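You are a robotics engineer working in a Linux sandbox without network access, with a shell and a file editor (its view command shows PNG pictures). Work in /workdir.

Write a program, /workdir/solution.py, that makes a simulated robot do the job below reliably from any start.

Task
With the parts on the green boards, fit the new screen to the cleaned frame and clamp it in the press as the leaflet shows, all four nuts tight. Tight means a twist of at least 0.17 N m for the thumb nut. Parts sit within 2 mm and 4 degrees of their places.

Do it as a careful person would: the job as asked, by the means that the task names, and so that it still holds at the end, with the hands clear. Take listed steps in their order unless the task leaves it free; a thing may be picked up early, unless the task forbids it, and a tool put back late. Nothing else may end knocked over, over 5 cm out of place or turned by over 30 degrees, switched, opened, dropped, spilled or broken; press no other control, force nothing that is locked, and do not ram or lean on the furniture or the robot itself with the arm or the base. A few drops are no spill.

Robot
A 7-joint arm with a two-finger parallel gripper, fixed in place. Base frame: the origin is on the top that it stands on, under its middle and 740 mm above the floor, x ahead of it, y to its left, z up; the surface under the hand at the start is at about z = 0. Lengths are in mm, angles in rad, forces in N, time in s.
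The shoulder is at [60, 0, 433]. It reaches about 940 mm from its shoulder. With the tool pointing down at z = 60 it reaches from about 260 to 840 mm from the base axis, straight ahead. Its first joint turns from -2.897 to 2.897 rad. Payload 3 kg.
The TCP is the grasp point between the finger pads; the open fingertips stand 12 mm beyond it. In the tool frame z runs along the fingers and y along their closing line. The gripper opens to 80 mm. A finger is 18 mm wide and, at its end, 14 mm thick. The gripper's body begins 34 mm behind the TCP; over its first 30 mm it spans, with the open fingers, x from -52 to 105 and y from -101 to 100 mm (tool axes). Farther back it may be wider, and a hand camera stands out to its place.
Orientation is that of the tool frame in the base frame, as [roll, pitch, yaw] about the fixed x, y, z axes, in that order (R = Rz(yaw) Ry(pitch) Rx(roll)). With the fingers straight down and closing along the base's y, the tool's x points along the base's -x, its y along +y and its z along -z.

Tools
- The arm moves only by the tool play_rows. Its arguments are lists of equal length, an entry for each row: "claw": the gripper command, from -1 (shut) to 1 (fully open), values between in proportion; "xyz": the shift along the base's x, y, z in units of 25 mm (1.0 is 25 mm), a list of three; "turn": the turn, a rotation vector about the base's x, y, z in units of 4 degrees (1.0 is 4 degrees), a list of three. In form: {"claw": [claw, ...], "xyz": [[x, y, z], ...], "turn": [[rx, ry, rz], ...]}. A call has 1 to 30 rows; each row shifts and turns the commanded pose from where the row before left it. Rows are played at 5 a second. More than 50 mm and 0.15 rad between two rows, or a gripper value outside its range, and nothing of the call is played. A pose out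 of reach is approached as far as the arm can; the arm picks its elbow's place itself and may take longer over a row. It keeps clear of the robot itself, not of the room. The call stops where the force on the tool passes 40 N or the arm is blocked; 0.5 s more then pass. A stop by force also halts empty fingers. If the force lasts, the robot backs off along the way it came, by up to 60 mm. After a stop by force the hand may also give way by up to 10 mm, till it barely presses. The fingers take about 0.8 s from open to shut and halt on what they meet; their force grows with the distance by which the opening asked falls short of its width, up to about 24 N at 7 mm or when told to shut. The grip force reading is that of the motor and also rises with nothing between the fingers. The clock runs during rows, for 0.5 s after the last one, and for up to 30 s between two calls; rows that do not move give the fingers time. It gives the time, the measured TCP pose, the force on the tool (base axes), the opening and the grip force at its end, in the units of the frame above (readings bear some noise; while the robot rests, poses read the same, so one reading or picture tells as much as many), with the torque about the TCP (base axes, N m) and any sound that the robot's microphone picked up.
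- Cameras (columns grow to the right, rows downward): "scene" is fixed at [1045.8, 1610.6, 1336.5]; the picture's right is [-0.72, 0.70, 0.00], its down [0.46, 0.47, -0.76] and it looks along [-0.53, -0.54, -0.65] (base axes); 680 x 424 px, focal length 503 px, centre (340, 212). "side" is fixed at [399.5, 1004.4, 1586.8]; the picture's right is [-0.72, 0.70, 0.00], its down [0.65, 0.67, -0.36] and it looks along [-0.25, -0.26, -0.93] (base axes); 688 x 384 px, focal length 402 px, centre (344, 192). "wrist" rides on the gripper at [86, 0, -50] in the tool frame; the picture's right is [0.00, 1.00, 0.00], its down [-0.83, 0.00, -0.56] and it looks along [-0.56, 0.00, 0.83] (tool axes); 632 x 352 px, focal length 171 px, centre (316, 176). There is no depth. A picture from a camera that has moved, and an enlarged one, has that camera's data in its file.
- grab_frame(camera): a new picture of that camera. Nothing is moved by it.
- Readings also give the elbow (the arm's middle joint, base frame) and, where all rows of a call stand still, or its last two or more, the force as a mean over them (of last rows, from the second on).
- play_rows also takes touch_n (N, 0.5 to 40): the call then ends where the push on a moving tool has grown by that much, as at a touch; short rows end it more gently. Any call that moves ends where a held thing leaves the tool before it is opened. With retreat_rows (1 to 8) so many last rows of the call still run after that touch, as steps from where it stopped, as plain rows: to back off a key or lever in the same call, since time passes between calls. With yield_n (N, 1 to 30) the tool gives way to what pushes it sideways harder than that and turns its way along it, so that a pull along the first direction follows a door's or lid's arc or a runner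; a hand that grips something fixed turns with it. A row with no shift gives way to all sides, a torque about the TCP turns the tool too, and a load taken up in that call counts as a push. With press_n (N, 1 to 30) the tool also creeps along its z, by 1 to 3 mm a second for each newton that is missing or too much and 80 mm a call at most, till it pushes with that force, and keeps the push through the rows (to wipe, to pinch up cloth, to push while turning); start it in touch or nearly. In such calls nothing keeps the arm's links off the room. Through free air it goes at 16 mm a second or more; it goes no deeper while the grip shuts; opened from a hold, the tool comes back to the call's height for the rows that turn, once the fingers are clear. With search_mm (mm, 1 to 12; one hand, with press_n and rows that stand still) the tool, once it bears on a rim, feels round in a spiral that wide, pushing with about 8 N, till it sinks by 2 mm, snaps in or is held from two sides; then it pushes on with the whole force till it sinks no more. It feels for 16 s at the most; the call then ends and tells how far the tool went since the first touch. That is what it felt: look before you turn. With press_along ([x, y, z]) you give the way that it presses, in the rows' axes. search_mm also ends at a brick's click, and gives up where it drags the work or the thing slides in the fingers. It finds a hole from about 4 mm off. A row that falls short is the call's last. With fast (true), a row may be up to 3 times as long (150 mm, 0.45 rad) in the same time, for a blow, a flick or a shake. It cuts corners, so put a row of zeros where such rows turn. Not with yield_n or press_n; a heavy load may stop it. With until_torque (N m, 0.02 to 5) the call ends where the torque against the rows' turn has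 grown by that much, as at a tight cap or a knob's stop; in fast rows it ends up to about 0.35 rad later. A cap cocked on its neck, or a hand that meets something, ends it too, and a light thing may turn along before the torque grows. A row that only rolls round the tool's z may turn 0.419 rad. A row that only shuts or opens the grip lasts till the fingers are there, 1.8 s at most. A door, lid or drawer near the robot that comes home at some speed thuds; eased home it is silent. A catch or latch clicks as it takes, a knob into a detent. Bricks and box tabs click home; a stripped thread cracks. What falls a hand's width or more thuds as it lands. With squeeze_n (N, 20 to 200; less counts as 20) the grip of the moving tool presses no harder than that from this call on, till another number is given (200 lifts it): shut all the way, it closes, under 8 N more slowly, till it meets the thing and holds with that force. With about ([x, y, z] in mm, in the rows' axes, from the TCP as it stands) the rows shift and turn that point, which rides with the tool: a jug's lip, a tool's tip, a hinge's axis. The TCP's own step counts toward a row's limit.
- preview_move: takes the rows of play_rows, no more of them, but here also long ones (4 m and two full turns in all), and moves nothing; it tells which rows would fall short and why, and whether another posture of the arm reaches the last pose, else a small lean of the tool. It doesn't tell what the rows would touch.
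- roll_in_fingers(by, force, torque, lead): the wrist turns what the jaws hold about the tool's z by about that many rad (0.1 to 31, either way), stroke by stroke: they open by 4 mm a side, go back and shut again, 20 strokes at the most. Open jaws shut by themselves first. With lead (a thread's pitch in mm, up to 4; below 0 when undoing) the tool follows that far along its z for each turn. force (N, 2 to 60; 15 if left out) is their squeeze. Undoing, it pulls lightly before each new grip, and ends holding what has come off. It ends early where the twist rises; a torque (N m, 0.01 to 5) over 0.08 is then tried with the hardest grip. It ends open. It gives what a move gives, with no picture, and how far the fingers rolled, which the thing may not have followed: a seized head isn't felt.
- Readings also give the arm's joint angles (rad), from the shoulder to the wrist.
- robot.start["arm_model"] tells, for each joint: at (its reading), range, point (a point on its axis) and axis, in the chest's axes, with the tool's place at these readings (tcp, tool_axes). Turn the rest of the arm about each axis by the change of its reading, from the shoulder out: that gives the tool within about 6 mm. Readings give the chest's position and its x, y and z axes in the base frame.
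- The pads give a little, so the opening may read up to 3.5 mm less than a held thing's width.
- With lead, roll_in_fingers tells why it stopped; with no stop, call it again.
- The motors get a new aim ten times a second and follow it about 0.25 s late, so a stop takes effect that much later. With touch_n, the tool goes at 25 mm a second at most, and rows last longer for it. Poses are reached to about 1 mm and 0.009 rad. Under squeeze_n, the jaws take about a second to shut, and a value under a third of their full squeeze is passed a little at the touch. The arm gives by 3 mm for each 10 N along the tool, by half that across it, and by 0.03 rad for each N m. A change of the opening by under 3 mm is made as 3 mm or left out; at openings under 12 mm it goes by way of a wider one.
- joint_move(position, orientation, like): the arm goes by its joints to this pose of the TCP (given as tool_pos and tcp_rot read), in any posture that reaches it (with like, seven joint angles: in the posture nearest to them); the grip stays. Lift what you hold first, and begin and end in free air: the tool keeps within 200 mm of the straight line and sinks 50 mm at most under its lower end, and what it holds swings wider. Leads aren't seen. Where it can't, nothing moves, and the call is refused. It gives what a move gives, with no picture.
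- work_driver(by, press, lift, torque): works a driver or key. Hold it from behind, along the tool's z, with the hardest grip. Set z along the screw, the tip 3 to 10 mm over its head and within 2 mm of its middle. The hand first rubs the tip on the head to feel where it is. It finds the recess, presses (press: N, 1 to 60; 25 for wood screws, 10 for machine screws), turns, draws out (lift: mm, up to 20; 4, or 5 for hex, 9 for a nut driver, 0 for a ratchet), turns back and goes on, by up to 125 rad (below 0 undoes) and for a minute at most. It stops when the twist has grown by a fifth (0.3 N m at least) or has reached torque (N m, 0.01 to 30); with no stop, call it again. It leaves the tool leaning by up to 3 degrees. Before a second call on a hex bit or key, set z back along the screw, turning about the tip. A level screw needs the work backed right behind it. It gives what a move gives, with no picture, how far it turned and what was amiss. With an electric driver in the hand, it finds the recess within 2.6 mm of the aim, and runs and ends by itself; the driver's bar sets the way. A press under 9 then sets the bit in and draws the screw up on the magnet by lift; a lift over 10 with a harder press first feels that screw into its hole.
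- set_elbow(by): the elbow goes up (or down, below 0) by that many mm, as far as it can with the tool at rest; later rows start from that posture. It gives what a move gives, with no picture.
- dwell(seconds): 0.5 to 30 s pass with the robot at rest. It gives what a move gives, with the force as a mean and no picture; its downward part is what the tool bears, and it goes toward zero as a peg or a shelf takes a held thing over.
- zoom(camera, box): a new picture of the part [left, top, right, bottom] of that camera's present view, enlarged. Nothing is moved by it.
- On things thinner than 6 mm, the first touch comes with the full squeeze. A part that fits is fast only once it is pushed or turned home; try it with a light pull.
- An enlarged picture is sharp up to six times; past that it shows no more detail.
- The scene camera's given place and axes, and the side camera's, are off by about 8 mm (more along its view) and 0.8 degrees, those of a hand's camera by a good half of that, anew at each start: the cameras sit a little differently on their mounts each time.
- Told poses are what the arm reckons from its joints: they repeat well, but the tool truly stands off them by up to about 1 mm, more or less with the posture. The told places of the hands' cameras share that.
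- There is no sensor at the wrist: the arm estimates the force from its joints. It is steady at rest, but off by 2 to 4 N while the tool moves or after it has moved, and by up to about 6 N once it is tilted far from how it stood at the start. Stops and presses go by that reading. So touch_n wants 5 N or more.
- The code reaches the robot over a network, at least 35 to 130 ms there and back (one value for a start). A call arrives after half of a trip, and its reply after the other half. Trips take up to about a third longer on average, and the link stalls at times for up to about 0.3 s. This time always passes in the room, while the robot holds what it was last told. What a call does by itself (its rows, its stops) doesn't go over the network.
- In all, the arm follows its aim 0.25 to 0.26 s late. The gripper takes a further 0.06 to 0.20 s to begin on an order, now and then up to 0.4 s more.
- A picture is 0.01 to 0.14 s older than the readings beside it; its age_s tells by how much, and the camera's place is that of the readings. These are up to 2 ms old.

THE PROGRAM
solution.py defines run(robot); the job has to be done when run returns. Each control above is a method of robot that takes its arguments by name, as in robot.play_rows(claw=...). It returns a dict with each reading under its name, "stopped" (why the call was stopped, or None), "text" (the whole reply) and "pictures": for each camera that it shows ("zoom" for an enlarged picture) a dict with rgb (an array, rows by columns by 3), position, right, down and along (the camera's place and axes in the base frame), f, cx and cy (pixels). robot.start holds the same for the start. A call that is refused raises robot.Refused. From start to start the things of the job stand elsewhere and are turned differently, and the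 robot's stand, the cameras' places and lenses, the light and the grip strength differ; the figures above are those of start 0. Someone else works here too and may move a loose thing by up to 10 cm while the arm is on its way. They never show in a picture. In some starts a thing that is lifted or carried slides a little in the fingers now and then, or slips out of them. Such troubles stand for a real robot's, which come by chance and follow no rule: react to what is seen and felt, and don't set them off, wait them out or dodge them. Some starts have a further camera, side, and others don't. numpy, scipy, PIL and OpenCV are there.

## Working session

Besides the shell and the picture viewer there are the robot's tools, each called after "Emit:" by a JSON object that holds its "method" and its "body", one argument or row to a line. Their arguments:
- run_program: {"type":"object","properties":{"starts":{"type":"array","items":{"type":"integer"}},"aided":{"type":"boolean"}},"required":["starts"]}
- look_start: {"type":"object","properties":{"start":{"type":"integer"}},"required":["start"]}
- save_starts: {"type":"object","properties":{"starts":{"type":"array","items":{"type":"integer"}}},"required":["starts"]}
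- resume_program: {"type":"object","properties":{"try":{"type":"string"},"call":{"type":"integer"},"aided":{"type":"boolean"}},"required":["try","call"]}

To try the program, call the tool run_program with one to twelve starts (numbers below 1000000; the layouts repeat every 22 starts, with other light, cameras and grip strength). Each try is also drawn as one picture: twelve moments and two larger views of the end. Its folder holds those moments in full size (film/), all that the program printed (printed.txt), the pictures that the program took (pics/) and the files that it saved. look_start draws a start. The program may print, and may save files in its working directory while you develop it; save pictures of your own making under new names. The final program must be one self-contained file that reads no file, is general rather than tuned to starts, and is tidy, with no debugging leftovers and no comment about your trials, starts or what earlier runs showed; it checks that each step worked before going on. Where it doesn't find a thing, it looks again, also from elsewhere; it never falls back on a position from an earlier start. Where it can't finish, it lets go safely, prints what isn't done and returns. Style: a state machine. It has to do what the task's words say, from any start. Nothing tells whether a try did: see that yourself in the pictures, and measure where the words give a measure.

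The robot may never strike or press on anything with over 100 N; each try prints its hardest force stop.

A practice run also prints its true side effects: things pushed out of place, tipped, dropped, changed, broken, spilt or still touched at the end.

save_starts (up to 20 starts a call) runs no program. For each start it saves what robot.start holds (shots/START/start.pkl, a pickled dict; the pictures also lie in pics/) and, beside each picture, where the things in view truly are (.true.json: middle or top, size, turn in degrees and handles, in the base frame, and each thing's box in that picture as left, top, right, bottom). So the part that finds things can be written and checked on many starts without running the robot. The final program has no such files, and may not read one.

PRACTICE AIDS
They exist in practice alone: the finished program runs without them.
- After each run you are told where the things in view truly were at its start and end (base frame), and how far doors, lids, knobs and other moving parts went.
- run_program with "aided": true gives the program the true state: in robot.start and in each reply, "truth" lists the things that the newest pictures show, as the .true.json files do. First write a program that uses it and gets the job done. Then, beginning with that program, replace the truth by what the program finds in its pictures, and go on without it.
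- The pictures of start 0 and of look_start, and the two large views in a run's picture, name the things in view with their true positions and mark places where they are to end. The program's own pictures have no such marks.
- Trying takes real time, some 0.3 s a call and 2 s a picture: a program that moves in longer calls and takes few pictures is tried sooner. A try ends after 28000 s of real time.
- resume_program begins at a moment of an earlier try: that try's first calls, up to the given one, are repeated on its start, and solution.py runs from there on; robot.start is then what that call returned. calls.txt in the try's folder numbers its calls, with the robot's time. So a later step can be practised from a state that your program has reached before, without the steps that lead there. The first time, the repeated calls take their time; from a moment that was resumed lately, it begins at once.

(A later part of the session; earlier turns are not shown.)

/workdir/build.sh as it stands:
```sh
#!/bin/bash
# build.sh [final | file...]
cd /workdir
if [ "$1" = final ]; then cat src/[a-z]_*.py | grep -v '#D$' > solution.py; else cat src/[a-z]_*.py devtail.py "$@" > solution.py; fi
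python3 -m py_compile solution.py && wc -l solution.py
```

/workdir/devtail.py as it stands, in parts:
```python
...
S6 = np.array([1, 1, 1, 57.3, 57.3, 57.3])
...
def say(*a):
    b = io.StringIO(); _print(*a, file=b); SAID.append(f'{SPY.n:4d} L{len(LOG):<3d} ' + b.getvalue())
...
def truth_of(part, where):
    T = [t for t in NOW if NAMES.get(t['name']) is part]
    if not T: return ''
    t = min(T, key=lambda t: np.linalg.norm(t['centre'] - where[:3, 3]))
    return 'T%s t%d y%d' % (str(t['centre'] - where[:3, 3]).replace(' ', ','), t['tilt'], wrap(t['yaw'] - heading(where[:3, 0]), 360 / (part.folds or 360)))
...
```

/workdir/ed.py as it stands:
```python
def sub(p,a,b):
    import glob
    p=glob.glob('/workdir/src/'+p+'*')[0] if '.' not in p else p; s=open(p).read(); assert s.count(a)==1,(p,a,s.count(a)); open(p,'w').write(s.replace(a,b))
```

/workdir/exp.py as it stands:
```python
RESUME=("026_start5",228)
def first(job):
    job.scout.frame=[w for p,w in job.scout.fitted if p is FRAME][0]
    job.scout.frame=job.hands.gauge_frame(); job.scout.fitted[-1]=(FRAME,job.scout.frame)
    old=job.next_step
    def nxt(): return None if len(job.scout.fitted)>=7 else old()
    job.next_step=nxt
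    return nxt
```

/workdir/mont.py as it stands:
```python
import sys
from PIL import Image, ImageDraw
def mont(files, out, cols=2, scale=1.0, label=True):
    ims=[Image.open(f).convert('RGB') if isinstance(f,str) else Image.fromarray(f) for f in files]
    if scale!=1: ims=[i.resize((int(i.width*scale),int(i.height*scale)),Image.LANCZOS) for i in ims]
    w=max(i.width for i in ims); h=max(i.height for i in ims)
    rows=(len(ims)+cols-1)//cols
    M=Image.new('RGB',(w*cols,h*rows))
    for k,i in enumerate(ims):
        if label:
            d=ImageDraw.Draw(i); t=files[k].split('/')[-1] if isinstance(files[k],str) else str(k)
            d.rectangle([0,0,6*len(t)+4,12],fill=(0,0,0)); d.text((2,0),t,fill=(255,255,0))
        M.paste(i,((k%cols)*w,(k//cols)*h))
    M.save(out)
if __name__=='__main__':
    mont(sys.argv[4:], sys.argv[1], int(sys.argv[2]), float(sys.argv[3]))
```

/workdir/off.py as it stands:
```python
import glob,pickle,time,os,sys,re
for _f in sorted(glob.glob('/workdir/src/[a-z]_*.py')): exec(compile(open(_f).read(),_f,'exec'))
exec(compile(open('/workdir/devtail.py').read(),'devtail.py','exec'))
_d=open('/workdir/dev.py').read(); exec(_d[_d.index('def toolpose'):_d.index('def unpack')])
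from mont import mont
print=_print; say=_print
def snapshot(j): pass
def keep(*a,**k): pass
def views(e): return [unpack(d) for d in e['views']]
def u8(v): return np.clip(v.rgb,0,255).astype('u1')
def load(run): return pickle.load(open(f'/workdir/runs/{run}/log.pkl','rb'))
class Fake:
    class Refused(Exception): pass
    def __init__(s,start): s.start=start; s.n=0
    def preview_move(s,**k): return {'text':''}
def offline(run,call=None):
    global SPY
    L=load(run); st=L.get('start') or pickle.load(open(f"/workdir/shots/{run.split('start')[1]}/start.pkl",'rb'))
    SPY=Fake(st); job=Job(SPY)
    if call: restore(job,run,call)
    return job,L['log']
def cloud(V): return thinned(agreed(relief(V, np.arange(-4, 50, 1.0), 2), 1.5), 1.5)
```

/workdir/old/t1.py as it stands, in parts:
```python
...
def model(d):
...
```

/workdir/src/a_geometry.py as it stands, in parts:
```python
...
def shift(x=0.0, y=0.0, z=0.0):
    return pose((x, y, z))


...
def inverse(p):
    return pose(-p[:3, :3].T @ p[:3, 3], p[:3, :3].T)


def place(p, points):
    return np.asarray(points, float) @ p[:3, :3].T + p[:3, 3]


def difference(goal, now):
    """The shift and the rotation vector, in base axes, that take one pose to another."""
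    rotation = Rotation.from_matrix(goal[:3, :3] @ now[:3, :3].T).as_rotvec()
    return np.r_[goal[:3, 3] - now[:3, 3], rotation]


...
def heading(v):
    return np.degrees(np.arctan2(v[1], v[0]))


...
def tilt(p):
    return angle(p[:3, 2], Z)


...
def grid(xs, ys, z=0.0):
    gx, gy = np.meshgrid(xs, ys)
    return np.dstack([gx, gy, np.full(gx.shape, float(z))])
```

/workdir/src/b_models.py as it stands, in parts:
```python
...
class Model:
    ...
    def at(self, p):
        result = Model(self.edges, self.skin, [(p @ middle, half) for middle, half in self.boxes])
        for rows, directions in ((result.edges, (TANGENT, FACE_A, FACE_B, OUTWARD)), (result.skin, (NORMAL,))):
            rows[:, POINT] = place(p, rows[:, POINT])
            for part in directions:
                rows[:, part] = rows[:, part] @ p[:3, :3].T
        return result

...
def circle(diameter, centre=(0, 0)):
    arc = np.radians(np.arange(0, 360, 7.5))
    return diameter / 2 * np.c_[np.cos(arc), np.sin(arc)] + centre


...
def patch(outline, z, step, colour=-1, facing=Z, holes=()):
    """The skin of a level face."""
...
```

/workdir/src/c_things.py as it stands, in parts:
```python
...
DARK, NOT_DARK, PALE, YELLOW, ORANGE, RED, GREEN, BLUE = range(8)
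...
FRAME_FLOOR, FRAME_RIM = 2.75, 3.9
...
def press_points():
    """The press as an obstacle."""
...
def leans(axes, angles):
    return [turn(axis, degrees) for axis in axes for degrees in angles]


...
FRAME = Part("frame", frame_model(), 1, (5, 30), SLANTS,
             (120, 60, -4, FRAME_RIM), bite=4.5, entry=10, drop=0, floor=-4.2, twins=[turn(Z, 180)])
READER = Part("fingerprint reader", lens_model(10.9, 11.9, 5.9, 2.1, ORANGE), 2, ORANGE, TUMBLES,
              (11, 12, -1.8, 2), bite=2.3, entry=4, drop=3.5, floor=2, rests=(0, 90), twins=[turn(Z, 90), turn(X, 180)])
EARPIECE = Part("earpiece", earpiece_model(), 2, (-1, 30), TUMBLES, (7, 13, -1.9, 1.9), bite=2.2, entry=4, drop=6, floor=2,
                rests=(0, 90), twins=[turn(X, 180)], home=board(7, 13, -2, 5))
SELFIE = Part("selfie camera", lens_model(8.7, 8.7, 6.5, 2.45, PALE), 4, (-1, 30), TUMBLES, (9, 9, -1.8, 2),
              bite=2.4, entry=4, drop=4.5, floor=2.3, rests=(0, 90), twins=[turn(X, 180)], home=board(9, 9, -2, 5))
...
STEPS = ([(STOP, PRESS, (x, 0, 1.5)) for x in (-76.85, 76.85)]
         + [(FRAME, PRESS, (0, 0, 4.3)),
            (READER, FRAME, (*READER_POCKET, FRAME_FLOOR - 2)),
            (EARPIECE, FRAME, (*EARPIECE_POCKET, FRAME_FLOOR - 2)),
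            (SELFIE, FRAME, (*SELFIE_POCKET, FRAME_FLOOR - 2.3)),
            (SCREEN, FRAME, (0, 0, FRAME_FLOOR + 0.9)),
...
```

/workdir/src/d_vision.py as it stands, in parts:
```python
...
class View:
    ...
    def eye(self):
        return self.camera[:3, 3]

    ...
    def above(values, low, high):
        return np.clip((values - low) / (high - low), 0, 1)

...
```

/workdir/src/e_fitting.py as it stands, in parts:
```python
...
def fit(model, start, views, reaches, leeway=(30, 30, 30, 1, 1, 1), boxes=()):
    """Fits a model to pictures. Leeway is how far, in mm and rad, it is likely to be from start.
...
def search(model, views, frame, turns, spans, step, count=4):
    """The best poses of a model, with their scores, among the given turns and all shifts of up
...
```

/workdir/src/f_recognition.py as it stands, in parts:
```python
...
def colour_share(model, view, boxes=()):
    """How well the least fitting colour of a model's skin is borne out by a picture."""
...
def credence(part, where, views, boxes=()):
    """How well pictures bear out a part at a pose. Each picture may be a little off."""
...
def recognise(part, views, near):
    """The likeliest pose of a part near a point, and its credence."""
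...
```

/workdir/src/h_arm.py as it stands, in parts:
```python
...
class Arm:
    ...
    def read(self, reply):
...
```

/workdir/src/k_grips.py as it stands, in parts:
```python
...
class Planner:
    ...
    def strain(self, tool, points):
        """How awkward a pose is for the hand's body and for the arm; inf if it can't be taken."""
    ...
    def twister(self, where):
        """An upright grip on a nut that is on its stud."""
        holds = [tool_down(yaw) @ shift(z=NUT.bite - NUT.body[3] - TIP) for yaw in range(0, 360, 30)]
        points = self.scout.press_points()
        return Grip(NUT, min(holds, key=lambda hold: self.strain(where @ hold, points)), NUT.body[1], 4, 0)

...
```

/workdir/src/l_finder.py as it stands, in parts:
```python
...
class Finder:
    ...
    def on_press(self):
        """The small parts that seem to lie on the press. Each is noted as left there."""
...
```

View /workdir/v/a.png

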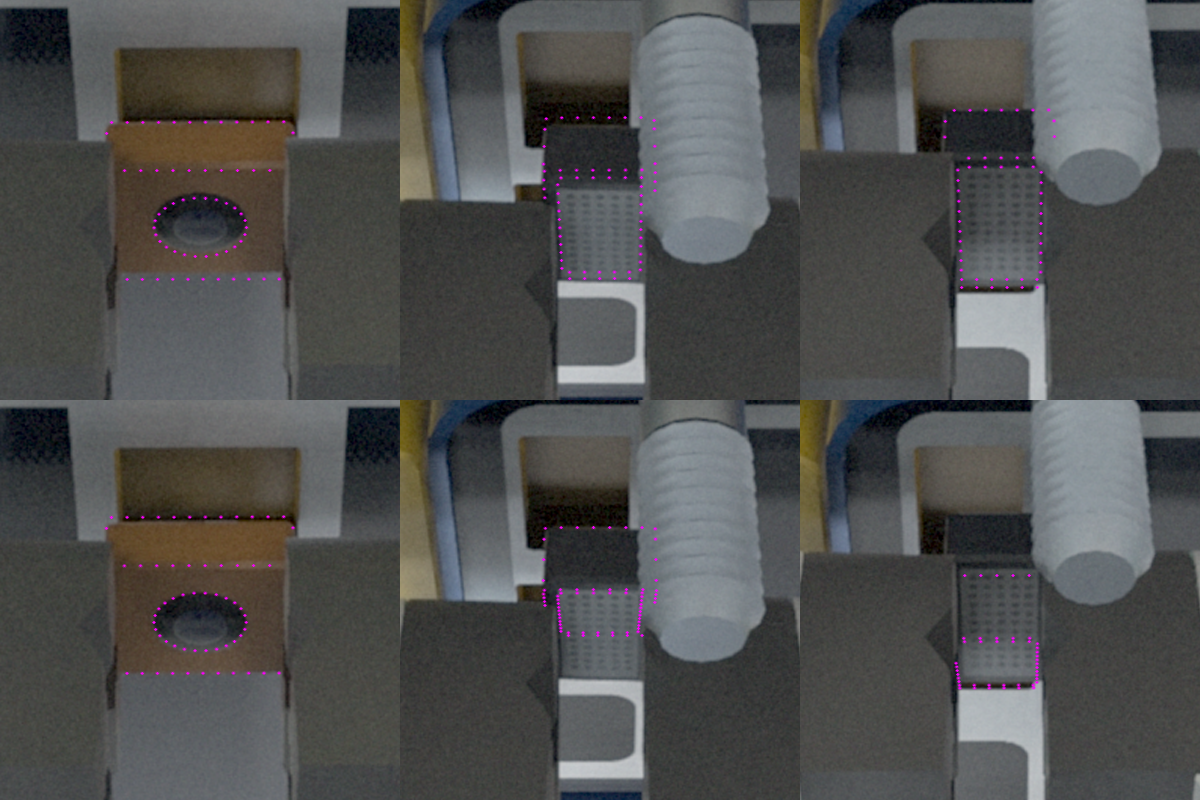

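```bash
cd /workdir && python3 - <<'EOF'
from ed import sub
sub('c_','DARK, NOT_DARK, PALE, YELLOW, ORANGE, RED, GREEN, BLUE = range(8)','DARK, GLASS, NOT_GLASS, PALE, YELLOW, ORANGE, RED, GREEN, BLUE = range(9)')
sub('c_','patch(circle(lens - 2), height, 1, DARK) + patch(circle(lens - 2), -1.8, 1, NOT_DARK, -Z)','patch(circle(lens - 1.5), height, 1, GLASS) + patch(circle(lens - 1.5), -1.8, 1, NOT_GLASS, -Z)')
sub('d_','''    if colour in (DARK, NOT_DARK):
        dark = above(value, 120, 80) * above(saturation * value, 40, 25)
        return dark if colour == DARK else 1 - dark
''','''    if colour in (DARK, GLASS, NOT_GLASS):
        dark = above(value, 120, 80) * above(saturation * value, 40, 25)
        glass = np.maximum(dark, above(abs(hue - 220), 35, 25) * above(saturation, 0.15, 0.25))
        return {DARK: dark, GLASS: glass, NOT_GLASS: 1 - glass}[colour]
''')
sub('c_','''        self.large, self.thin = self.radius > 50, body[3] - body[2] < 5
''','''        self.large, self.tiny, self.thin = self.radius > 50, self.radius < 10, body[3] - body[2] < 5
''')
sub('m_','''        step = np.clip(part.radius / 25, 0.4, 2)
        slides = search(part.model, [local], np.eye(4), [lean @ start for lean in leans([Y], range(-24, 25, 6))],
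                        (min(part.radius / 2, 14), step, min(part.radius / 2, 14)), step, 2)
        loose = [fit(part.model, guess, [local], self.REACHES, (3, 0.5, 3, 0.05, 0.2, 0.02), boxes)[0]
                 for guess in [start] + [guess for _, guess in slides]]
        beliefs = np.array([credence(part, guess, [local], boxes) for guess in loose])
        best = loose[np.argmax(beliefs + 0.06 * (np.arange(len(loose)) == 0))]
        slide = difference(best, start)
        if np.linalg.norm(slide[:3]) > 1.7 or abs(slide[4]) > 0.07:
            start = best
            say('  SLID')  #D
        seen, _ = fit(part.model, start, [local], self.REACHES, (1, 0.5, 0.15, 0.01, 0.03, 0.01), boxes)
        say('  hand', difference(frame @ seen, held) * S6, 'belief', np.round(beliefs * 100).astype(int), 'loose', (difference(frame @ best, held) * S6)[[0, 2, 3, 4, 5]], truth_of(part, self.arm.tool @ frame @ seen))  #D
''','''        if not part.tiny:
            start = self.slid(part, start, local, boxes)
        seen, share = fit(part.model, start, [local], self.REACHES, (1, 0.5, 0.15, 0.01, 0.03, 0.01), boxes)
        say('  hand', difference(frame @ seen, held) * S6, 'share %.2f' % share, truth_of(part, self.arm.tool @ frame @ seen))  #D
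''')
sub('m_','''        if beliefs.max() < 0.12:
''','''        if share < 0.15:
''')
sub('m_','''    def sight(self''','''    def slid(self, part, held, view, boxes):
        """The pose to which a held part has slid between the pads, if it clearly has. The view is
        told in a frame whose z points to the camera and whose y is the fingers' closing line."""
        step, span = np.clip(part.radius / 25, 0.5, 2), min(part.radius / 2, 14)
        turns = [lean @ held for lean in leans([Y], range(-24, 25, 6))]
        guesses = [held] + [guess for _, guess in search(part.model, [view], np.eye(4), turns, (span, step, span), step, 2)]
        poses = [fit(part.model, guess, [view], self.REACHES, (3, 0.5, 3, 0.05, 0.2, 0.02), boxes)[0] for guess in guesses]
        beliefs = [credence(part, where, [view], boxes) for where in poses]
        best = poses[np.argmax(beliefs) if max(beliefs) > 1.2 * beliefs[0] else 0]
        slide = difference(best, held)
        say('  slide', slide * S6, np.round(100 * np.array(beliefs)).astype(int))  #D
        return best if np.linalg.norm(slide[:3]) > 1.7 or abs(slide[4]) > 0.06 else held

    def sight(self''')
sub('l_','''if part.thin and not part.large else []
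        where, _ = fit(part.model, seat, views, (2, 1.5, 1, 0.8, 0.6), (3, 3, 3, 0.1, 0.1, 0.1), boxes)''',
'''if part.tiny else []
        leeway = (3, 3, 1, 0.002, 0.002, 0.1) if part.tiny else (3, 3, 3, 0.1, 0.1, 0.1)
        where, _ = fit(part.model, seat, views, (2, 1.5, 1, 0.8, 0.6), leeway, boxes)''')
EOF
cat > t.py <<'EOF'
exec(open('off.py').read())
def m(part,seat,V):
    boxes = [(seat @ shift(z=-1.5), np.array([12, 12, 2.5]))]
    w,s=fit(part.model, seat, V, (2, 1.5, 1, 0.8, 0.6), (3, 3, 1, 0.002, 0.002, 0.1), boxes)
    return '%s share %.2f belief %.2f col %s'%(place(inverse(seat),w[:3,3]),s,credence(part,w,V,boxes),['%.2f'%colour_share(part.model.at(w),v,boxes) for v in V])
L=load('026_start5')['log']; D=load('026_start5'); fr=shift(z=-1)@[w for n,w in D['snaps'][-1]['fitted'] if n=='frame'][0]
S={p:fr@shift(*pos) for p,a,pos in STEPS if a is FRAME}
print('reader in',m(READER,S[READER],views(L[19])))
print('reader in',m(READER,S[READER],views(load('028_start5')['log'][6])))
print('reader out',m(READER,S[READER],views(L[15])))
print('ear wedged',m(EARPIECE,S[EARPIECE],views(L[23])))
print('ear in',m(EARPIECE,S[EARPIECE],views(L[40])))
print('ear out',m(EARPIECE,S[EARPIECE],views(L[15])))
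print('selfie in',m(SELFIE,S[SELFIE],views(L[40])))
print('selfie out',m(SELFIE,S[SELFIE],views(L[23])))
for run,i,p in (('026_start5',16,READER),('026_start5',37,SELFIE),('026_start5',24,SELFIE)):
    e=load(run)['log'][i]; w,b=recognise(p,views(e),e['point']); print(run,i,tilt(w),b)
for run in ('026_start2','026_start17'):
  for i,e in enumerate(load(run)['log']):
    if e['tag']=='look fingerprint reader' and i<24:
        w,b=recognise(READER,views(e),e['point']); NOW[:]=e['truth']; print(run,i,'%.0f %.2f'%(tilt(w),b),truth_of(READER,w))
EOF
python3 t.py
```

```text
reader in [ 0.7  0.4 -0.7] share 0.67 belief 0.63 col ['0.93', '0.81', '0.97']
reader in [ 1.4 -0.1  0.1] share 0.65 belief 0.59 col ['0.82', '0.82', '0.80']
reader out [ 0.1 -0.0  0.7] share 0.41 belief 0.10 col ['0.00', '0.03', '0.00']
ear wedged [0.3 0.4 0.5] share 0.48 belief 0.35 col ['0.62', '0.70', '0.86']
ear in [0.1 0.1 0.4] share 0.61 belief 0.48 col ['0.80', '0.85', '1.00']
ear out [-0.1  0.0  1.0] share 0.43 belief 0.16 col ['0.00', '0.01', '0.00']
selfie in [-0.0 -0.1 -0.6] share 0.71 belief 0.57 col ['0.95', '0.89', '0.91']
selfie out [-0.1  0.3  0.4] share 0.18 belief 0.10 col ['0.38', '0.17', '0.00']
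026_start5 16 0.005585936405672878 0.7324708502903111
026_start5 37 0.0027443820461480325 0.5612461325966575
026_start5 24 0.00107083978855045 0.419008136858833
026_start2 16 0 0.63 T[,1.2,,0.8,-0.2] t0 y0
026_start2 20 24 0.50 T[0.5,1.2,0.8] t25 y0
026_start2 21 26 0.47 T[0.5,1.4,0.1] t25 y2
026_start2 23 25 0.47 T[0.8,1.1,0.3] t25 y1
026_start17 16 0 0.55 T[,0.8,-0.0,-1.2] t0 y0
026_start17 18 0 0.45 T[,1.2,,0.1,-0.7] t0 y0
026_start17 19 0 0.42 T[-0.4,,0.1,-1.1] t0 y0
026_start17 21 0 0.56 T[-0.7,-0.7,-1.2] t0 y0
026_start17 23 0 0.66 T[,0.5,-0.5,-0.2] t0 y0
```

```bash
cd /workdir && python3 - <<'EOF'
from ed import sub
sub('l_','''        return where, belief > 0.2 and np.hypot(*error[:2]) < 2 and abs(error[2]) < 1.6 and turned < (3 if part.large else 8)''',
'''        placed = np.hypot(*error[:2]) < (3 if part.thin else 2) and abs(error[2]) < (2.5 if part.thin else 1.8)
        return where, belief > 0.24 and placed and turned < (3 if part.large else 8)''')
EOF
./build.sh exp.py; cat > t.py <<'EOF'
exec(open('off.py').read())
job,L=offline('026_start5',1000)
for p,w in job.scout.fitted[-3:]:
    g=job.planner.twister(w); t=w@g.hold; print(place(inverse(w),t[:3,3]),heading(-t[:3,0]),job.planner.strain(t,job.scout.press_points()))
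job,L=offline('026_start5',62); t0=time.time(); print(job.finder.on_press(),time.time()-t0)
EOF
python3 t.py
```

```text
2255 solution.py
[-0.0  0.0 10.5] 44.993519617242455 0.0
[-0.0 -0.0 10.5] 44.993519617242455 0.0
[ 0.0  0.0 10.5] 164.99351961724244 0.0
[] 54.55153703689575
```

Emit:
{"method": "resume_program", "body": {
  "try": "026_start5",
  "call": 228,
  "aided": true
}}

```text
start 5: the program ran to its end; ended at 718 s after 287 calls; force stops 0; side effects: none; picture: runs/029_start5/film.png
truly, at the start (base frame, mm): cleaned phone frame middle [628.0, 414.0, 17.0], turned -147.0 degrees; earpiece middle [258.0, 57.0, 15.0], turned -135.0 degrees; replacement screen middle [670.0, 348.0, 14.0], turned -147.0 degrees; pressure pad middle [429.0, -40.0, 17.0], turned -45.0 degrees; press plate middle [707.0, 312.0, 30.0], turned -172.0 degrees; end stop middle [364.0, 153.0, 9.0], turned 46.0 degrees; end stop middle [400.0, -107.0, 14.0], turned 50.0 degrees; stop sleeve middle [303.0, -36.0, 13.0], turned -152.0 degrees; stop sleeve middle [361.0, -54.0, 13.0], turned 92.0 degrees; stop sleeve middle [504.0, 40.0, 8.0], turned 105.0 degrees; thumb nut middle [214.0, 284.0, 8.0], turned 83.0 degrees; thumb nut middle [201.0, -17.0, 13.0], turned 42.0 degrees; thumb nut middle [348.0, 255.0, 8.0], turned 90.0 degrees; thumb nut middle [281.0, 199.0, 8.0], turned -43.0 degrees
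truly, at the end (base frame, mm): cleaned phone frame middle [495.0, 148.0, 16.0], turned -135.0 degrees; replacement screen middle [495.0, 148.0, 20.0], turned -135.0 degrees; pressure pad middle [429.0, -40.0, 17.0], turned -45.0 degrees; press plate middle [419.0, 409.0, 16.0], turned -179.0 degrees; end stop middle [549.0, 203.0, 14.0], turned 45.0 degrees; end stop middle [441.0, 94.0, 14.0], turned 45.0 degrees; stop sleeve middle [592.0, 59.0, 8.0], turned 108.0 degrees; stop sleeve middle [303.0, -36.0, 13.0], turned -152.0 degrees; stop sleeve middle [361.0, -54.0, 13.0], turned 92.0 degrees; stop sleeve middle [504.0, 40.0, 8.0], turned 105.0 degrees; thumb nut middle [214.0, 284.0, 8.0], turned 83.0 degrees; thumb nut middle [201.0, -17.0, 13.0], turned 42.0 degrees; thumb nut middle [348.0, 255.0, 8.0], turned 90.0 degrees; thumb nut middle [281.0, 199.0, 8.0], turned -43.0 degrees; narrow green parts board middle [682.0, 330.0, 7.0], turned -147.0 degrees; leaflet middle [710.0, -38.0, 133.0], turned -135.0 degrees
calls 515 cpu 134 t 718.4
```

```bash
cd /workdir; W=170 ./S 029_start5 | grep -v -E "leads| pre "
```

```text
 236 L2     thumb (50, 16.5) -0.63
 244 L2     thumb (-50, -16.5) -1.03
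 245 L2   STEP 3 fingerprint reader 
 253 L2   examine fingerprint reader [390.1 197.3   2.0] -> [390.7 198.0   2.0] tilt 0 belief 0.67 T[,0.3,-0.0,-0.0] t0 y0
 253 L3   plan fingerprint reader cost 1.6 w 12 gap 4 [-0.0  0.0 11.7] lean 0 0
 263 L4     gauge 0.29 lean 0 T[,0.3,-0.0,-0.0] t0 y0
 271 L5     at [-0.0 -0.1 -0.2] [0.5 1.5 1.3]
 272 L5     shut 10.6 [-0.0 -0.1 -0.2] [0.6 1.4 1.4]
 277 L5     hand [ 0.1 -0.0  0.2 -0.0  0.8  0.0] share 0.59 T[,0.1,-0.3,,0.2] t0 y0
 277 L6     sight [0.6 0.2 0.1] 0.56
 287 L6     above [-0.1 -0.0  5.2  0.2  0.0 -0.1] least 2.4
 289 L6     down False [ 0.4 -0.3  2.3  0.0  0.1  0.1] [-0.6  0.2  3.4]
 298 L6     thumb [-43.9   0.0] 0.16
 308 L6   check fingerprint reader [ 0.9 -0.3 -0.3  0.0  0.0  0.4] belief 0.56 T[,1.2,,0.3,-0.0] t0 y1
 308 L7   STEP 4 earpiece 
 316 L7   examine earpiece [258.4  56.3  12.5] -> [258.2  57.5  15.9] tilt 0 belief 0.71 T[-0.2,-0.5,-0.9] t0 y0
 316 L8   plan earpiece cost 4.9 w 7 gap 4 [ 0.0  2.2 12.8] lean 8 8
 327 L9     gauge -0.54 lean 8 T[-0.2,,0.5,-0.9] t0 y0
 333 L10    at [-0.5 -0.1 -0.1] [0.9 1.4 0.7]
 334 L10    shut 5.6 [-0.5 -0.1 -0.1] [0.7 1.4 0.8]
 340 L10    hand [ 0.0 -0.0  0.0 -0.0  0.6  0.0] share 0.57 T[-0.1,-0.9,-0.5] t0 y0
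 340 L11    sight [0.9 0.1 0.1] 0.67
 342 L11    above [-0.1  0.1  7.0 -0.1 -0.3 -0.1] least 5.5
 343 L11    down False [-0.1  0.1  5.1 -0.0  0.2 -0.1] [1.2 1.7 1.1]
 352 L11    thumb [ 57.9 -16.0] -0.46
 361 L11  check earpiece [ 1.0 -0.1  0.1  0.0  0.0 -0.1] belief 0.44 T[,0.8,,0.8,-0.4] t0 y0
 361 L12  STEP 5 selfie camera 
 370 L12  examine selfie camera [303.3 -36.2  17.5] -> [303.2 -35.9  18.3] tilt 0 belief 0.42 
 377 L13  examine selfie camera [360.8 -53.7  17.5] -> [360.5 -53.5  18.2] tilt 0 belief 0.43 
 386 L14  examine selfie camera [293.3  92.1  15.8] -> [293.3  92.6  15.2] tilt 0 belief 0.55 T[-0.3,,0.4,-0.2] t0 y0
 386 L15  plan selfie camera cost 1.8 w 9 gap 4 [-0.0 -2.0 11.6] lean 0 0
 397 L16    gauge 0.50 lean 0 T[-0.3,,0.4,-0.2] t0 y0
 403 L17    at [-0.1 -0.5 -0.0] [ 0.3  0.2 -0.2]
 404 L17    shut 7.8 [ 0.1 -0.6 -0.0] [0.4 0.4 0.4]
 409 L17    hand [-0.5 -0.1 -0.6 -0.0 -0.1  0.0] share 0.49 T[,0.1,-0.5,,0.4] t4 y0
 409 L18    sight [0.6 0.1 0.2] 0.81
 416 L18    above [0.2 0.0 5.3 0.0 0.3 0.0] least 3.6
 417 L18    down False [-0.3 -0.1  3.1  0.1 -0.3  0.0] [0.1 0.1 0.5]
 426 L18    thumb [57.9  0.0] -0.18
 435 L18  check selfie camera [-0.7  0.3 -1.1 -0.0  0.0  0.1] belief 0.61 T[-0.9,,0.4,-1.1] t0 y1
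 435 L19  STEP 6 screen 
 442 L19  examine screen [672.7 345.0  10.0] -> [669.7 348.7  14.2] tilt 0 belief 0.70 T[,0.3,-0.7,-0.2] t0 y-179
 442 L20  plan screen cost 2.7 w 57 gap 4 [20.0  0.0 11.4] lean 0 0
 452 L21    gauge -0.18 lean 0 T[,0.3,-0.7,-0.2] t0 y-179
 457 L22    at [ 0.5 -0.2 -0.0] [ 0.2 -0.2  0.3]
 458 L22    shut 55.6 [0.6 0.0 0.2] [ 0.1  0.5 -0.1]
 463 L22    slide [ 0.2  0.0  0.1  0.3  0.0 -0.2] [63  8  7]
 463 L22    hand [-0.1  0.0 -0.2 -0.3  0.0 -0.0] share 0.62 T[,0.2,,0.2,-0.3] t1 y-179
 463 L23    sight [-0.5  0.4  0.2] 0.62
 473 L23    above [-0.3 -0.1  3.4 -0.4 -0.1  0.3] least 2.1
 474 L23    down False [ 0.7  0.2  1.1  0.3 -0.0 -0.2] [-0.2  0.5  1.4]
 476 L23    slide [-0.0  0.0  0.0  0.1 -0.0 -0.1] [65  8  7]
 476 L23    hand [ 0.0  0.0  0.0 -0.1 -0.0  0.0] share 0.65 T[,0.3,,0.0,-0.1] t1 y-179
 476 L24    sight [-0.6  0.1  0.0] 0.64
 486 L24    above [-0.1  0.2  3.7  0.1 -0.0  0.1] least 1.7
 488 L24    down False [-0.2  0.4  1.5 -0.2  0.3 -0.2] [0.7 0.7 1.4]
 498 L24    thumb (50, 16.5) -0.30
 505 L24    thumb (-50, -16.5) 0.00
 515 L24  check screen [ 0.3 -0.3  0.1 -0.2  0.1 -0.2] belief 0.68 T[,0.1,-0.7,-0.1] t0 y-179
```

```bash
cd /workdir && python3 - <<'EOF'
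from ed import sub
sub('k_','''        length, width, _, top = grip.part.body
        face = place(where, grid(np.arange(-length, length + 1) / 2, np.arange(-width, width + 1) / 2, top).reshape(-1, 3))
''','''        sides = (np.arange(-size, size + 1) / 2 for size in grip.part.body[:2])
        face = place(where, grid(*sides, grip.part.high[2]).reshape(-1, 3))
''')
sub('m_','middle[2] + part.body[3] - FRAME_FLOOR','middle[2] + part.high[2] - FRAME_FLOOR')
EOF
./build.sh
```

```text
2247 solution.py
```

Emit:
{"method": "run_program", "body": {
  "starts": [0,1,2,4,6,7,9,11,12,16,17,18],
  "aided": true
}}

```text
start 0: the simulator could not run this start; take another

start 1: the program ran to its end; ended at 553 s after 166 calls; force stops 0; side effects: none; picture: runs/030_start1/film.png
truly, at the start (base frame, mm): cleaned phone frame middle [625.0, 561.0, 17.0], turned -126.0 degrees; earpiece middle [389.0, 196.0, 15.0], turned -133.0 degrees; fingerprint reader middle [481.0, 34.0, 7.0], turned 109.0 degrees; replacement screen middle [688.0, 514.0, 14.0], turned -126.0 degrees; pressure pad middle [563.0, 104.0, 17.0], turned -43.0 degrees; press plate middle [719.0, 394.0, 28.0], turned 68.0 degrees; end stop middle [486.0, 464.0, 9.0], turned -66.0 degrees; end stop middle [451.0, 69.0, 14.0], turned -26.0 degrees; stop sleeve middle [589.0, -9.0, 8.0], turned 79.0 degrees; stop sleeve middle [386.0, 351.0, 8.0], turned -46.0 degrees; stop sleeve middle [493.0, 410.0, 8.0], turned -82.0 degrees; stop sleeve middle [442.0, 268.0, 13.0], turned 81.0 degrees; thumb nut middle [554.0, 358.0, 8.0], turned 75.0 degrees; thumb nut middle [685.0, 183.0, 8.0], turned 19.0 degrees; thumb nut middle [274.0, 225.0, 8.0], turned 77.0 degrees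; thumb nut middle [658.0, -74.0, 8.0], turned 157.0 degrees
truly, at the end (base frame, mm): cleaned phone frame middle [625.0, 561.0, 17.0], turned -126.0 degrees; replacement screen middle [688.0, 514.0, 14.0], turned -126.0 degrees; pressure pad middle [563.0, 104.0, 17.0], turned -43.0 degrees; press plate middle [719.0, 394.0, 28.0], turned 68.0 degrees; end stop middle [486.0, 464.0, 9.0], turned -66.0 degrees; end stop middle [451.0, 69.0, 14.0], turned -26.0 degrees; stop sleeve middle [386.0, 351.0, 8.0], turned -46.0 degrees; stop sleeve middle [493.0, 410.0, 8.0], turned -82.0 degrees; stop sleeve middle [442.0, 268.0, 13.0], turned 81.0 degrees; thumb nut middle [554.0, 358.0, 8.0], turned 75.0 degrees; narrow green parts board middle [706.0, 501.0, 7.0], turned -126.0 degrees; wide green parts board middle [475.0, 115.0, 7.0], turned -133.0 degrees; leaflet middle [850.0, 113.0, 133.0], turned -134.0 degrees
81 Trouble: there is no way to take hold of the plate
88 Trouble: there is no way to take hold of the plate
95 Trouble: there is no way to take hold of the plate
102 Trouble: there is no way to take hold of the plate
109 Trouble: there is no way to take hold of the plate
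116 Trouble: there is no way to take hold of the plate
123 Trouble: there is no way to take hold of the plate
130 Trouble: there is no way to take hold of the plate
137 Trouble: there is no way to take hold of the plate
144 Trouble: there is no way to take hold of the plate
151 Trouble: there is no way to take hold of the plate
158 Trouble: there is no way to take hold of the plate
165 Trouble: there is no way to take hold of the plate
165 Not done: the end stop, the end stop, the frame, the fingerprint reader, the earpiece, the selfie camera, the screen, the pad, the sleeve, the sleeve, the sleeve, the sleeve, the plate, the thumb nut, the thumb nut, the thumb nut, the thumb nut, the last tightening of the nuts
calls 166 cpu 193 t 553.2

start 2: the program ran to its end; ended at 2977 s after 1050 calls; force stops 0; side effects: none; picture: runs/030_start2/film.png
truly, at the start (base frame, mm): cleaned phone frame middle [215.0, 680.0, 17.0], turned -93.0 degrees; selfie camera middle [190.0, 216.0, 15.0], turned -90.0 degrees; earpiece middle [190.0, 166.0, 15.0], turned -90.0 degrees; fingerprint reader middle [331.0, 22.0, 7.0], turned 2.0 degrees; replacement screen middle [293.0, 676.0, 15.0], turned -93.0 degrees; pressure pad middle [380.0, 220.0, 17.0], turned 0.0 degrees; press plate middle [347.0, 728.0, 30.0], turned -53.0 degrees; end stop middle [374.0, 429.0, 9.0], turned 52.0 degrees; end stop middle [312.0, 127.0, 14.0], turned 79.0 degrees; stop sleeve middle [199.0, 310.0, 8.0], turned 19.0 degrees; stop sleeve middle [207.0, 79.0, 13.0], turned 64.0 degrees; stop sleeve middle [403.0, 362.0, 8.0], turned -135.0 degrees; stop sleeve middle [418.0, 316.0, 8.0], turned -116.0 degrees; thumb nut middle [405.0, 541.0, 8.0], turned -21.0 degrees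; thumb nut middle [521.0, 126.0, 8.0], turned -90.0 degrees; thumb nut middle [182.0, 366.0, 8.0], turned 55.0 degrees
truly, at the end (base frame, mm): cleaned phone frame middle [295.0, 406.0, 16.0], turned -90.0 degrees; replacement screen middle [295.0, 406.0, 20.0], turned -90.0 degrees; pressure pad middle [295.0, 404.0, 24.0], turned 91.0 degrees; press plate middle [295.0, 405.0, 43.0], turned -91.0 degrees; end stop middle [295.0, 328.0, 14.0], turned 90.0 degrees; end stop middle [295.0, 482.0, 14.0], turned 90.0 degrees; stop sleeve middle [254.0, 352.0, 20.0], turned 40.0 degrees; stop sleeve middle [335.0, 457.0, 20.0], turned 53.0 degrees; stop sleeve middle [254.0, 457.0, 20.0], turned -1.0 degrees; thumb nut middle [336.0, 353.0, 43.0], turned 177.0 degrees; thumb nut middle [336.0, 457.0, 43.0], turned -34.0 degrees; thumb nut middle [254.0, 457.0, 43.0], turned 119.0 degrees; thumb nut middle [254.0, 353.0, 43.0], turned 55.0 degrees; leaflet middle [579.0, 425.0, 133.0], turned -90.0 degrees; narrow green parts board middle [315.0, 675.0, 7.0], turned -93.0 degrees; wide green parts board middle [308.0, 167.0, 7.0], turned -89.0 degrees
320 Trouble: the earpiece isn't where it was
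335 Trouble: the earpiece isn't where it was
730 Trouble: the fingers didn't get down beside the sleeve
1049 The screen is fitted and clamped.
calls 1050 cpu 535 t 2976.8

start 4: the simulator could not run this start; take another

start 6: the simulator could not run this start; take another

start 7: the program ran to its end; ended at 1504 s after 569 calls; force stops 0; side effects: none; picture: runs/030_start7/film.png
truly, at the start (base frame, mm): cleaned phone frame middle [663.0, 550.0, 17.0], turned -138.0 degrees; selfie camera middle [364.0, 234.0, 15.0], turned -135.0 degrees; earpiece middle [329.0, 199.0, 15.0], turned -135.0 degrees; replacement screen middle [715.0, 492.0, 14.0], turned -138.0 degrees; pressure pad middle [500.0, 101.0, 17.0], turned -45.0 degrees; press plate middle [691.0, 382.0, 29.0], turned -174.0 degrees; end stop middle [516.0, 175.0, 8.0], turned -144.0 degrees; end stop middle [555.0, -83.0, 9.0], turned 142.0 degrees; stop sleeve middle [455.0, 73.0, 13.0], turned -69.0 degrees; stop sleeve middle [339.0, 124.0, 13.0], turned -119.0 degrees; stop sleeve middle [277.0, 93.0, 7.0], turned 136.0 degrees; thumb nut middle [534.0, 470.0, 8.0], turned -112.0 degrees; thumb nut middle [634.0, 163.0, 8.0], turned 151.0 degrees; thumb nut middle [409.0, 365.0, 8.0], turned -5.0 degrees; thumb nut middle [286.0, 254.0, 8.0], turned -99.0 degrees; wide green parts board middle [412.0, 115.0, 7.0], turned -135.0 degrees
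truly, at the end (base frame, mm): cleaned phone frame middle [663.0, 550.0, 17.0], turned -138.0 degrees; replacement screen middle [715.0, 492.0, 14.0], turned -138.0 degrees; pressure pad middle [500.0, 101.0, 17.0], turned -45.0 degrees; press plate middle [407.0, 504.0, 16.0], turned 179.0 degrees; end stop middle [577.0, 147.0, 7.0], turned 135.0 degrees; end stop middle [512.0, 236.0, 14.0], turned -135.0 degrees; stop sleeve middle [455.0, 73.0, 13.0], turned -69.0 degrees; thumb nut middle [534.0, 470.0, 8.0], turned -112.0 degrees; thumb nut middle [563.0, 173.0, 8.0], turned 153.0 degrees; thumb nut middle [409.0, 365.0, 8.0], turned -5.0 degrees; thumb nut middle [286.0, 254.0, 8.0], turned -99.0 degrees; leaflet middle [773.0, 116.0, 133.0], turned -135.0 degrees; wide green parts board middle [412.0, 115.0, 7.0], turned -135.0 degrees; board cover plate middle [316.0, -23.0, 14.0], turned -135.0 degrees; green main board middle [272.0, 32.0, 15.0], turned -135.0 degrees; camera glass middle [354.0, -92.0, 15.0], turned -135.0 degrees
310 Trouble: something is in the way
433 Trouble: something is in the way
568 Not done: the end stop, the frame, the fingerprint reader, the earpiece, the selfie camera, the screen, the pad, the sleeve, the sleeve, the sleeve, the sleeve, the plate, the thumb nut, the thumb nut, the thumb nut, the thumb nut, the last tightening of the nuts
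calls 569 cpu 481 t 1503.5

start 9: the program ran to its end; ended at 1420 s after 476 calls; force stops 0; side effects: none; picture: runs/030_start9/film.png
truly, at the start (base frame, mm): cleaned phone frame middle [571.0, 475.0, 17.0], turned -135.0 degrees; earpiece middle [293.0, 93.0, 15.0], turned -135.0 degrees; replacement screen middle [626.0, 420.0, 14.0], turned -135.0 degrees; pressure pad middle [465.0, -5.0, 17.0], turned -45.0 degrees; press plate middle [660.0, 376.0, 30.0], turned -6.0 degrees; end stop middle [334.0, -7.0, 14.0], turned -172.0 degrees; end stop middle [619.0, 88.0, 9.0], turned 125.0 degrees; stop sleeve middle [385.0, -146.0, 7.0], turned -57.0 degrees; stop sleeve middle [256.0, 225.0, 8.0], turned -162.0 degrees; stop sleeve middle [526.0, -153.0, 8.0], turned -146.0 degrees; stop sleeve middle [472.0, 331.0, 8.0], turned -109.0 degrees; thumb nut middle [665.0, 138.0, 8.0], turned -53.0 degrees; thumb nut middle [398.0, 181.0, 8.0], turned 125.0 degrees; thumb nut middle [449.0, 214.0, 8.0], turned 97.0 degrees; thumb nut middle [343.0, 84.0, 13.0], turned -61.0 degrees; wide green parts board middle [377.0, 9.0, 7.0], turned -135.0 degrees
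truly, at the end (base frame, mm): cleaned phone frame middle [571.0, 475.0, 17.0], turned -135.0 degrees; selfie camera middle [329.0, 128.0, 15.0], turned -135.0 degrees; earpiece middle [293.0, 93.0, 15.0], turned -135.0 degrees; fingerprint reader middle [548.0, 54.0, 2.0], turned -90.0 degrees; replacement screen middle [626.0, 420.0, 14.0], turned -135.0 degrees; pressure pad middle [465.0, -5.0, 17.0], turned -45.0 degrees; press plate middle [373.0, 404.0, 16.0], turned 0.0 degrees; end stop middle [596.0, 85.0, 8.0], turned 44.0 degrees; end stop middle [486.0, 268.0, 8.0], turned 0.0 degrees; stop sleeve middle [385.0, -146.0, 7.0], turned -57.0 degrees; stop sleeve middle [256.0, 225.0, 8.0], turned -162.0 degrees; stop sleeve middle [472.0, 331.0, 8.0], turned -109.0 degrees; thumb nut middle [665.0, 138.0, 8.0], turned -53.0 degrees; thumb nut middle [398.0, 181.0, 8.0], turned 125.0 degrees; thumb nut middle [449.0, 214.0, 8.0], turned 97.0 degrees; thumb nut middle [343.0, 84.0, 13.0], turned -61.0 degrees
119 Trouble: the fingerprint reader isn't where it was
216 Trouble: the end stop isn't seated
272 Trouble: something is in the way
304 Trouble: something is in the way
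340 Trouble: a move fell short
365 Trouble: there is no way to take hold of the end stop
379 Trouble: there is no way to take hold of the end stop
393 Trouble: there is no way to take hold of the end stop
407 Trouble: there is no way to take hold of the end stop
421 Trouble: there is no way to take hold of the end stop
475 Not done: the end stop, the end stop, the frame, the fingerprint reader, the earpiece, the selfie camera, the screen, the pad, the sleeve, the sleeve, the sleeve, the sleeve, the plate, the thumb nut, the thumb nut, the thumb nut, the thumb nut, the last tightening of the nuts
calls 476 cpu 432 t 1420.5

start 11: the program ran to its end; ended at 619 s after 175 calls; force stops 0; side effects: none; picture: runs/030_start11/film.png
truly, at the start (base frame, mm): cleaned phone frame middle [563.0, 472.0, 17.0], turned -120.0 degrees; selfie camera middle [364.0, 163.0, 15.0], turned -135.0 degrees; earpiece middle [329.0, 128.0, 15.0], turned -135.0 degrees; replacement screen middle [630.0, 433.0, 14.0], turned -120.0 degrees; pressure pad middle [500.0, 30.0, 17.0], turned -45.0 degrees; press plate middle [761.0, 448.0, 25.0], turned -100.0 degrees; end stop middle [627.0, 162.0, 9.0], turned 129.0 degrees; end stop middle [526.0, -120.0, 9.0], turned -40.0 degrees; stop sleeve middle [591.0, 118.0, 8.0], turned 26.0 degrees; stop sleeve middle [387.0, 243.0, 8.0], turned -51.0 degrees; stop sleeve middle [649.0, 88.0, 8.0], turned 3.0 degrees; thumb nut middle [342.0, 329.0, 8.0], turned -60.0 degrees; thumb nut middle [445.0, 251.0, 8.0], turned -50.0 degrees; thumb nut middle [299.0, 370.0, 8.0], turned 139.0 degrees; thumb nut middle [602.0, 60.0, 8.0], turned 114.0 degrees; camera glass middle [341.0, -170.0, 15.0], turned -133.0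 degrees
truly, at the end (base frame, mm): cleaned phone frame middle [563.0, 472.0, 17.0], turned -120.0 degrees; replacement screen middle [630.0, 433.0, 14.0], turned -120.0 degrees; pressure pad middle [500.0, 30.0, 17.0], turned -45.0 degrees; press plate middle [761.0, 448.0, 25.0], turned -100.0 degrees; end stop middle [627.0, 162.0, 9.0], turned 129.0 degrees; end stop middle [526.0, -120.0, 9.0], turned -40.0 degrees; thumb nut middle [342.0, 329.0, 8.0], turned -60.0 degrees; thumb nut middle [445.0, 251.0, 8.0], turned -50.0 degrees; thumb nut middle [299.0, 370.0, 8.0], turned 139.0 degrees; thumb nut middle [602.0, 60.0, 8.0], turned 114.0 degrees; narrow green parts board middle [649.0, 422.0, 7.0], turned -120.0 degrees
71 Trouble: there is no way to take hold of the plate
87 Trouble: there is no way to take hold of the plate
95 Trouble: there is no way to take hold of the plate
102 Trouble: there is no way to take hold of the plate
109 Trouble: there is no way to take hold of the plate
116 Trouble: there is no way to take hold of the plate
132 Trouble: there is no way to take hold of the plate
139 Trouble: there is no way to take hold of the plate
146 Trouble: there is no way to take hold of the plate
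153 Trouble: there is no way to take hold of the plate
160 Trouble: there is no way to take hold of the plate
167 Trouble: there is no way to take hold of the plate
174 Trouble: there is no way to take hold of the plate
174 Not done: the end stop, the end stop, the frame, the fingerprint reader, the earpiece, the selfie camera, the screen, the pad, the sleeve, the sleeve, the sleeve, the sleeve, the plate, the thumb nut, the thumb nut, the thumb nut, the thumb nut, the last tightening of the nuts
calls 175 cpu 241 t 619.0

start 12: the simulator could not run this start; take another

start 16: the program did not end by itself; ended at 203 s after 138 calls; force stops 0; side effects: sp stop1 is still touched; picture: runs/030_start16/film.png
truly, at the start (base frame, mm): cleaned phone frame middle [139.0, 791.0, 17.0], turned -103.0 degrees; fingerprint reader middle [362.0, 128.0, 7.0], turned -127.0 degrees; replacement screen middle [215.0, 774.0, 14.0], turned -103.0 degrees; pressure pad middle [393.0, 324.0, 17.0], turned 1.0 degrees; press plate middle [187.0, 489.0, 22.0], turned 99.0 degrees; end stop middle [372.0, 412.0, 8.0], turned 160.0 degrees; end stop middle [251.0, 346.0, 14.0], turned 80.0 degrees; stop sleeve middle [424.0, 419.0, 8.0], turned -145.0 degrees; stop sleeve middle [433.0, 557.0, 8.0], turned -155.0 degrees; stop sleeve middle [246.0, 308.0, 13.0], turned -98.0 degrees; thumb nut middle [455.0, 227.0, 13.0], turned 129.0 degrees; thumb nut middle [365.0, 468.0, 8.0], turned -105.0 degrees; wide green parts board middle [322.0, 270.0, 7.0], turned -89.0 degrees; camera glass middle [399.0, 85.0, 15.0], turned -83.0 degrees; board cover plate middle [322.0, 98.0, 14.0], turned -83.0 degrees; green main board middle [251.0,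 97.0, 15.0], turned -83.0 degrees
truly, at the end (base frame, mm): cleaned phone frame middle [139.0, 791.0, 17.0], turned -103.0 degrees; replacement screen middle [215.0, 774.0, 14.0], turned -103.0 degrees; pressure pad middle [393.0, 324.0, 17.0], turned 1.0 degrees; press plate middle [17.0, 532.0, 16.0], turned 2.0 degrees; end stop middle [372.0, 412.0, 8.0], turned 160.0 degrees; end stop middle [295.0, 428.0, 22.0], turned 90.0 degrees; stop sleeve middle [424.0, 419.0, 8.0], turned -145.0 degrees; stop sleeve middle [433.0, 557.0, 8.0], turned -155.0 degrees; stop sleeve middle [181.0, 348.0, 13.0], turned -115.0 degrees; thumb nut middle [365.0, 468.0, 8.0], turned -105.0 degrees; wide green parts board middle [322.0, 270.0, 7.0], turned -89.0 degrees; leaflet middle [579.0, 525.0, 133.0], turned -90.0 degrees; board cover plate middle [322.0, 98.0, 14.0], turned -83.0 degrees; narrow green parts board middle [236.0, 769.0, 7.0], turned -103.0 degrees; small blue parts board middle [295.0, 72.0, 7.0], turned -83.0 degrees; dock cover plate middle [339.0, 41.0, 14.0], turned -83.0 degrees

start 17: the simulator could not run this start; take another

start 18: the simulator could not run this start; take another
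```

```bash
cd /workdir && ls runs/030*/ | head -70 | tr '\n' ' '; echo; for s in 0 4 6 12 17 18 16; do echo $s; tail -n 2 runs/030_start$s/calls.txt runs/030_start$s/printed.txt 2>/dev/null | grep -v '^$' | head -8; done; free -m; nproc; dmesg 2>/dev/null | tail -5; cat /sys/fs/cgroup/memory.events /sys/fs/cgroup/memory.peak /sys/fs/cgroup/memory.max 2>/dev/null; df -h /workdir | tail -1; du -sh runs; ps aux --sort=-rss | head -5 | cut -c1-150
```

```text
runs/030_start0/: pics printed.txt solution.py  runs/030_start1/: calls.txt film film.png log.pkl pics printed.txt said.txt solution.py  runs/030_start11/: calls.txt film film.png log.pkl pics printed.txt said.txt solution.py  runs/030_start12/: pics printed.txt solution.py  runs/030_start16/: calls.txt film film.png pics printed.txt solution.py  runs/030_start17/: pics printed.txt solution.py  runs/030_start18/: pics printed.txt solution.py  runs/030_start2/: calls.txt film film.png log.pkl pics printed.txt said.txt solution.py  runs/030_start4/: pics printed.txt solution.py  runs/030_start6/: pics printed.txt solution.py  runs/030_start7/: calls.txt 
0
==> runs/030_start0/printed.txt <==
4
==> runs/030_start4/printed.txt <==
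6
==> runs/030_start6/printed.txt <==
12
==> runs/030_start12/printed.txt <==
17
==> runs/030_start17/printed.txt <==
18
==> runs/030_start18/printed.txt <==
16
==> runs/030_start16/calls.txt <==
137 202.3 s play_rows
138 203.1 s play_rows
==> runs/030_start16/printed.txt <==
               total        used        free      shared  buff/cache   available
Mem:            3984         349        3503          13         358        3635
Swap:              0           0           0
2
/dev/vda        252G  4.9G   77G   7% /
3.2G	runs
USER       PID %CPU %MEM    VSZ   RSS TTY      STAT START   TIME COMMAND
root         1  0.5  0.3  65972 13696 ?        S<Ll 10:44   1:59 /process_api --firecracker-init --addr 0.0.0.0:2024 --max-ws-buffer-size 32768 --bloc
agent    21820  0.0  0.1   7112  4208 ?        R    16:41   0:00 ps aux --sort=-rss
agent      445  0.0  0.0   6024  3492 ?        Ss   10:44   0:00 bash /dev/fd/3
```

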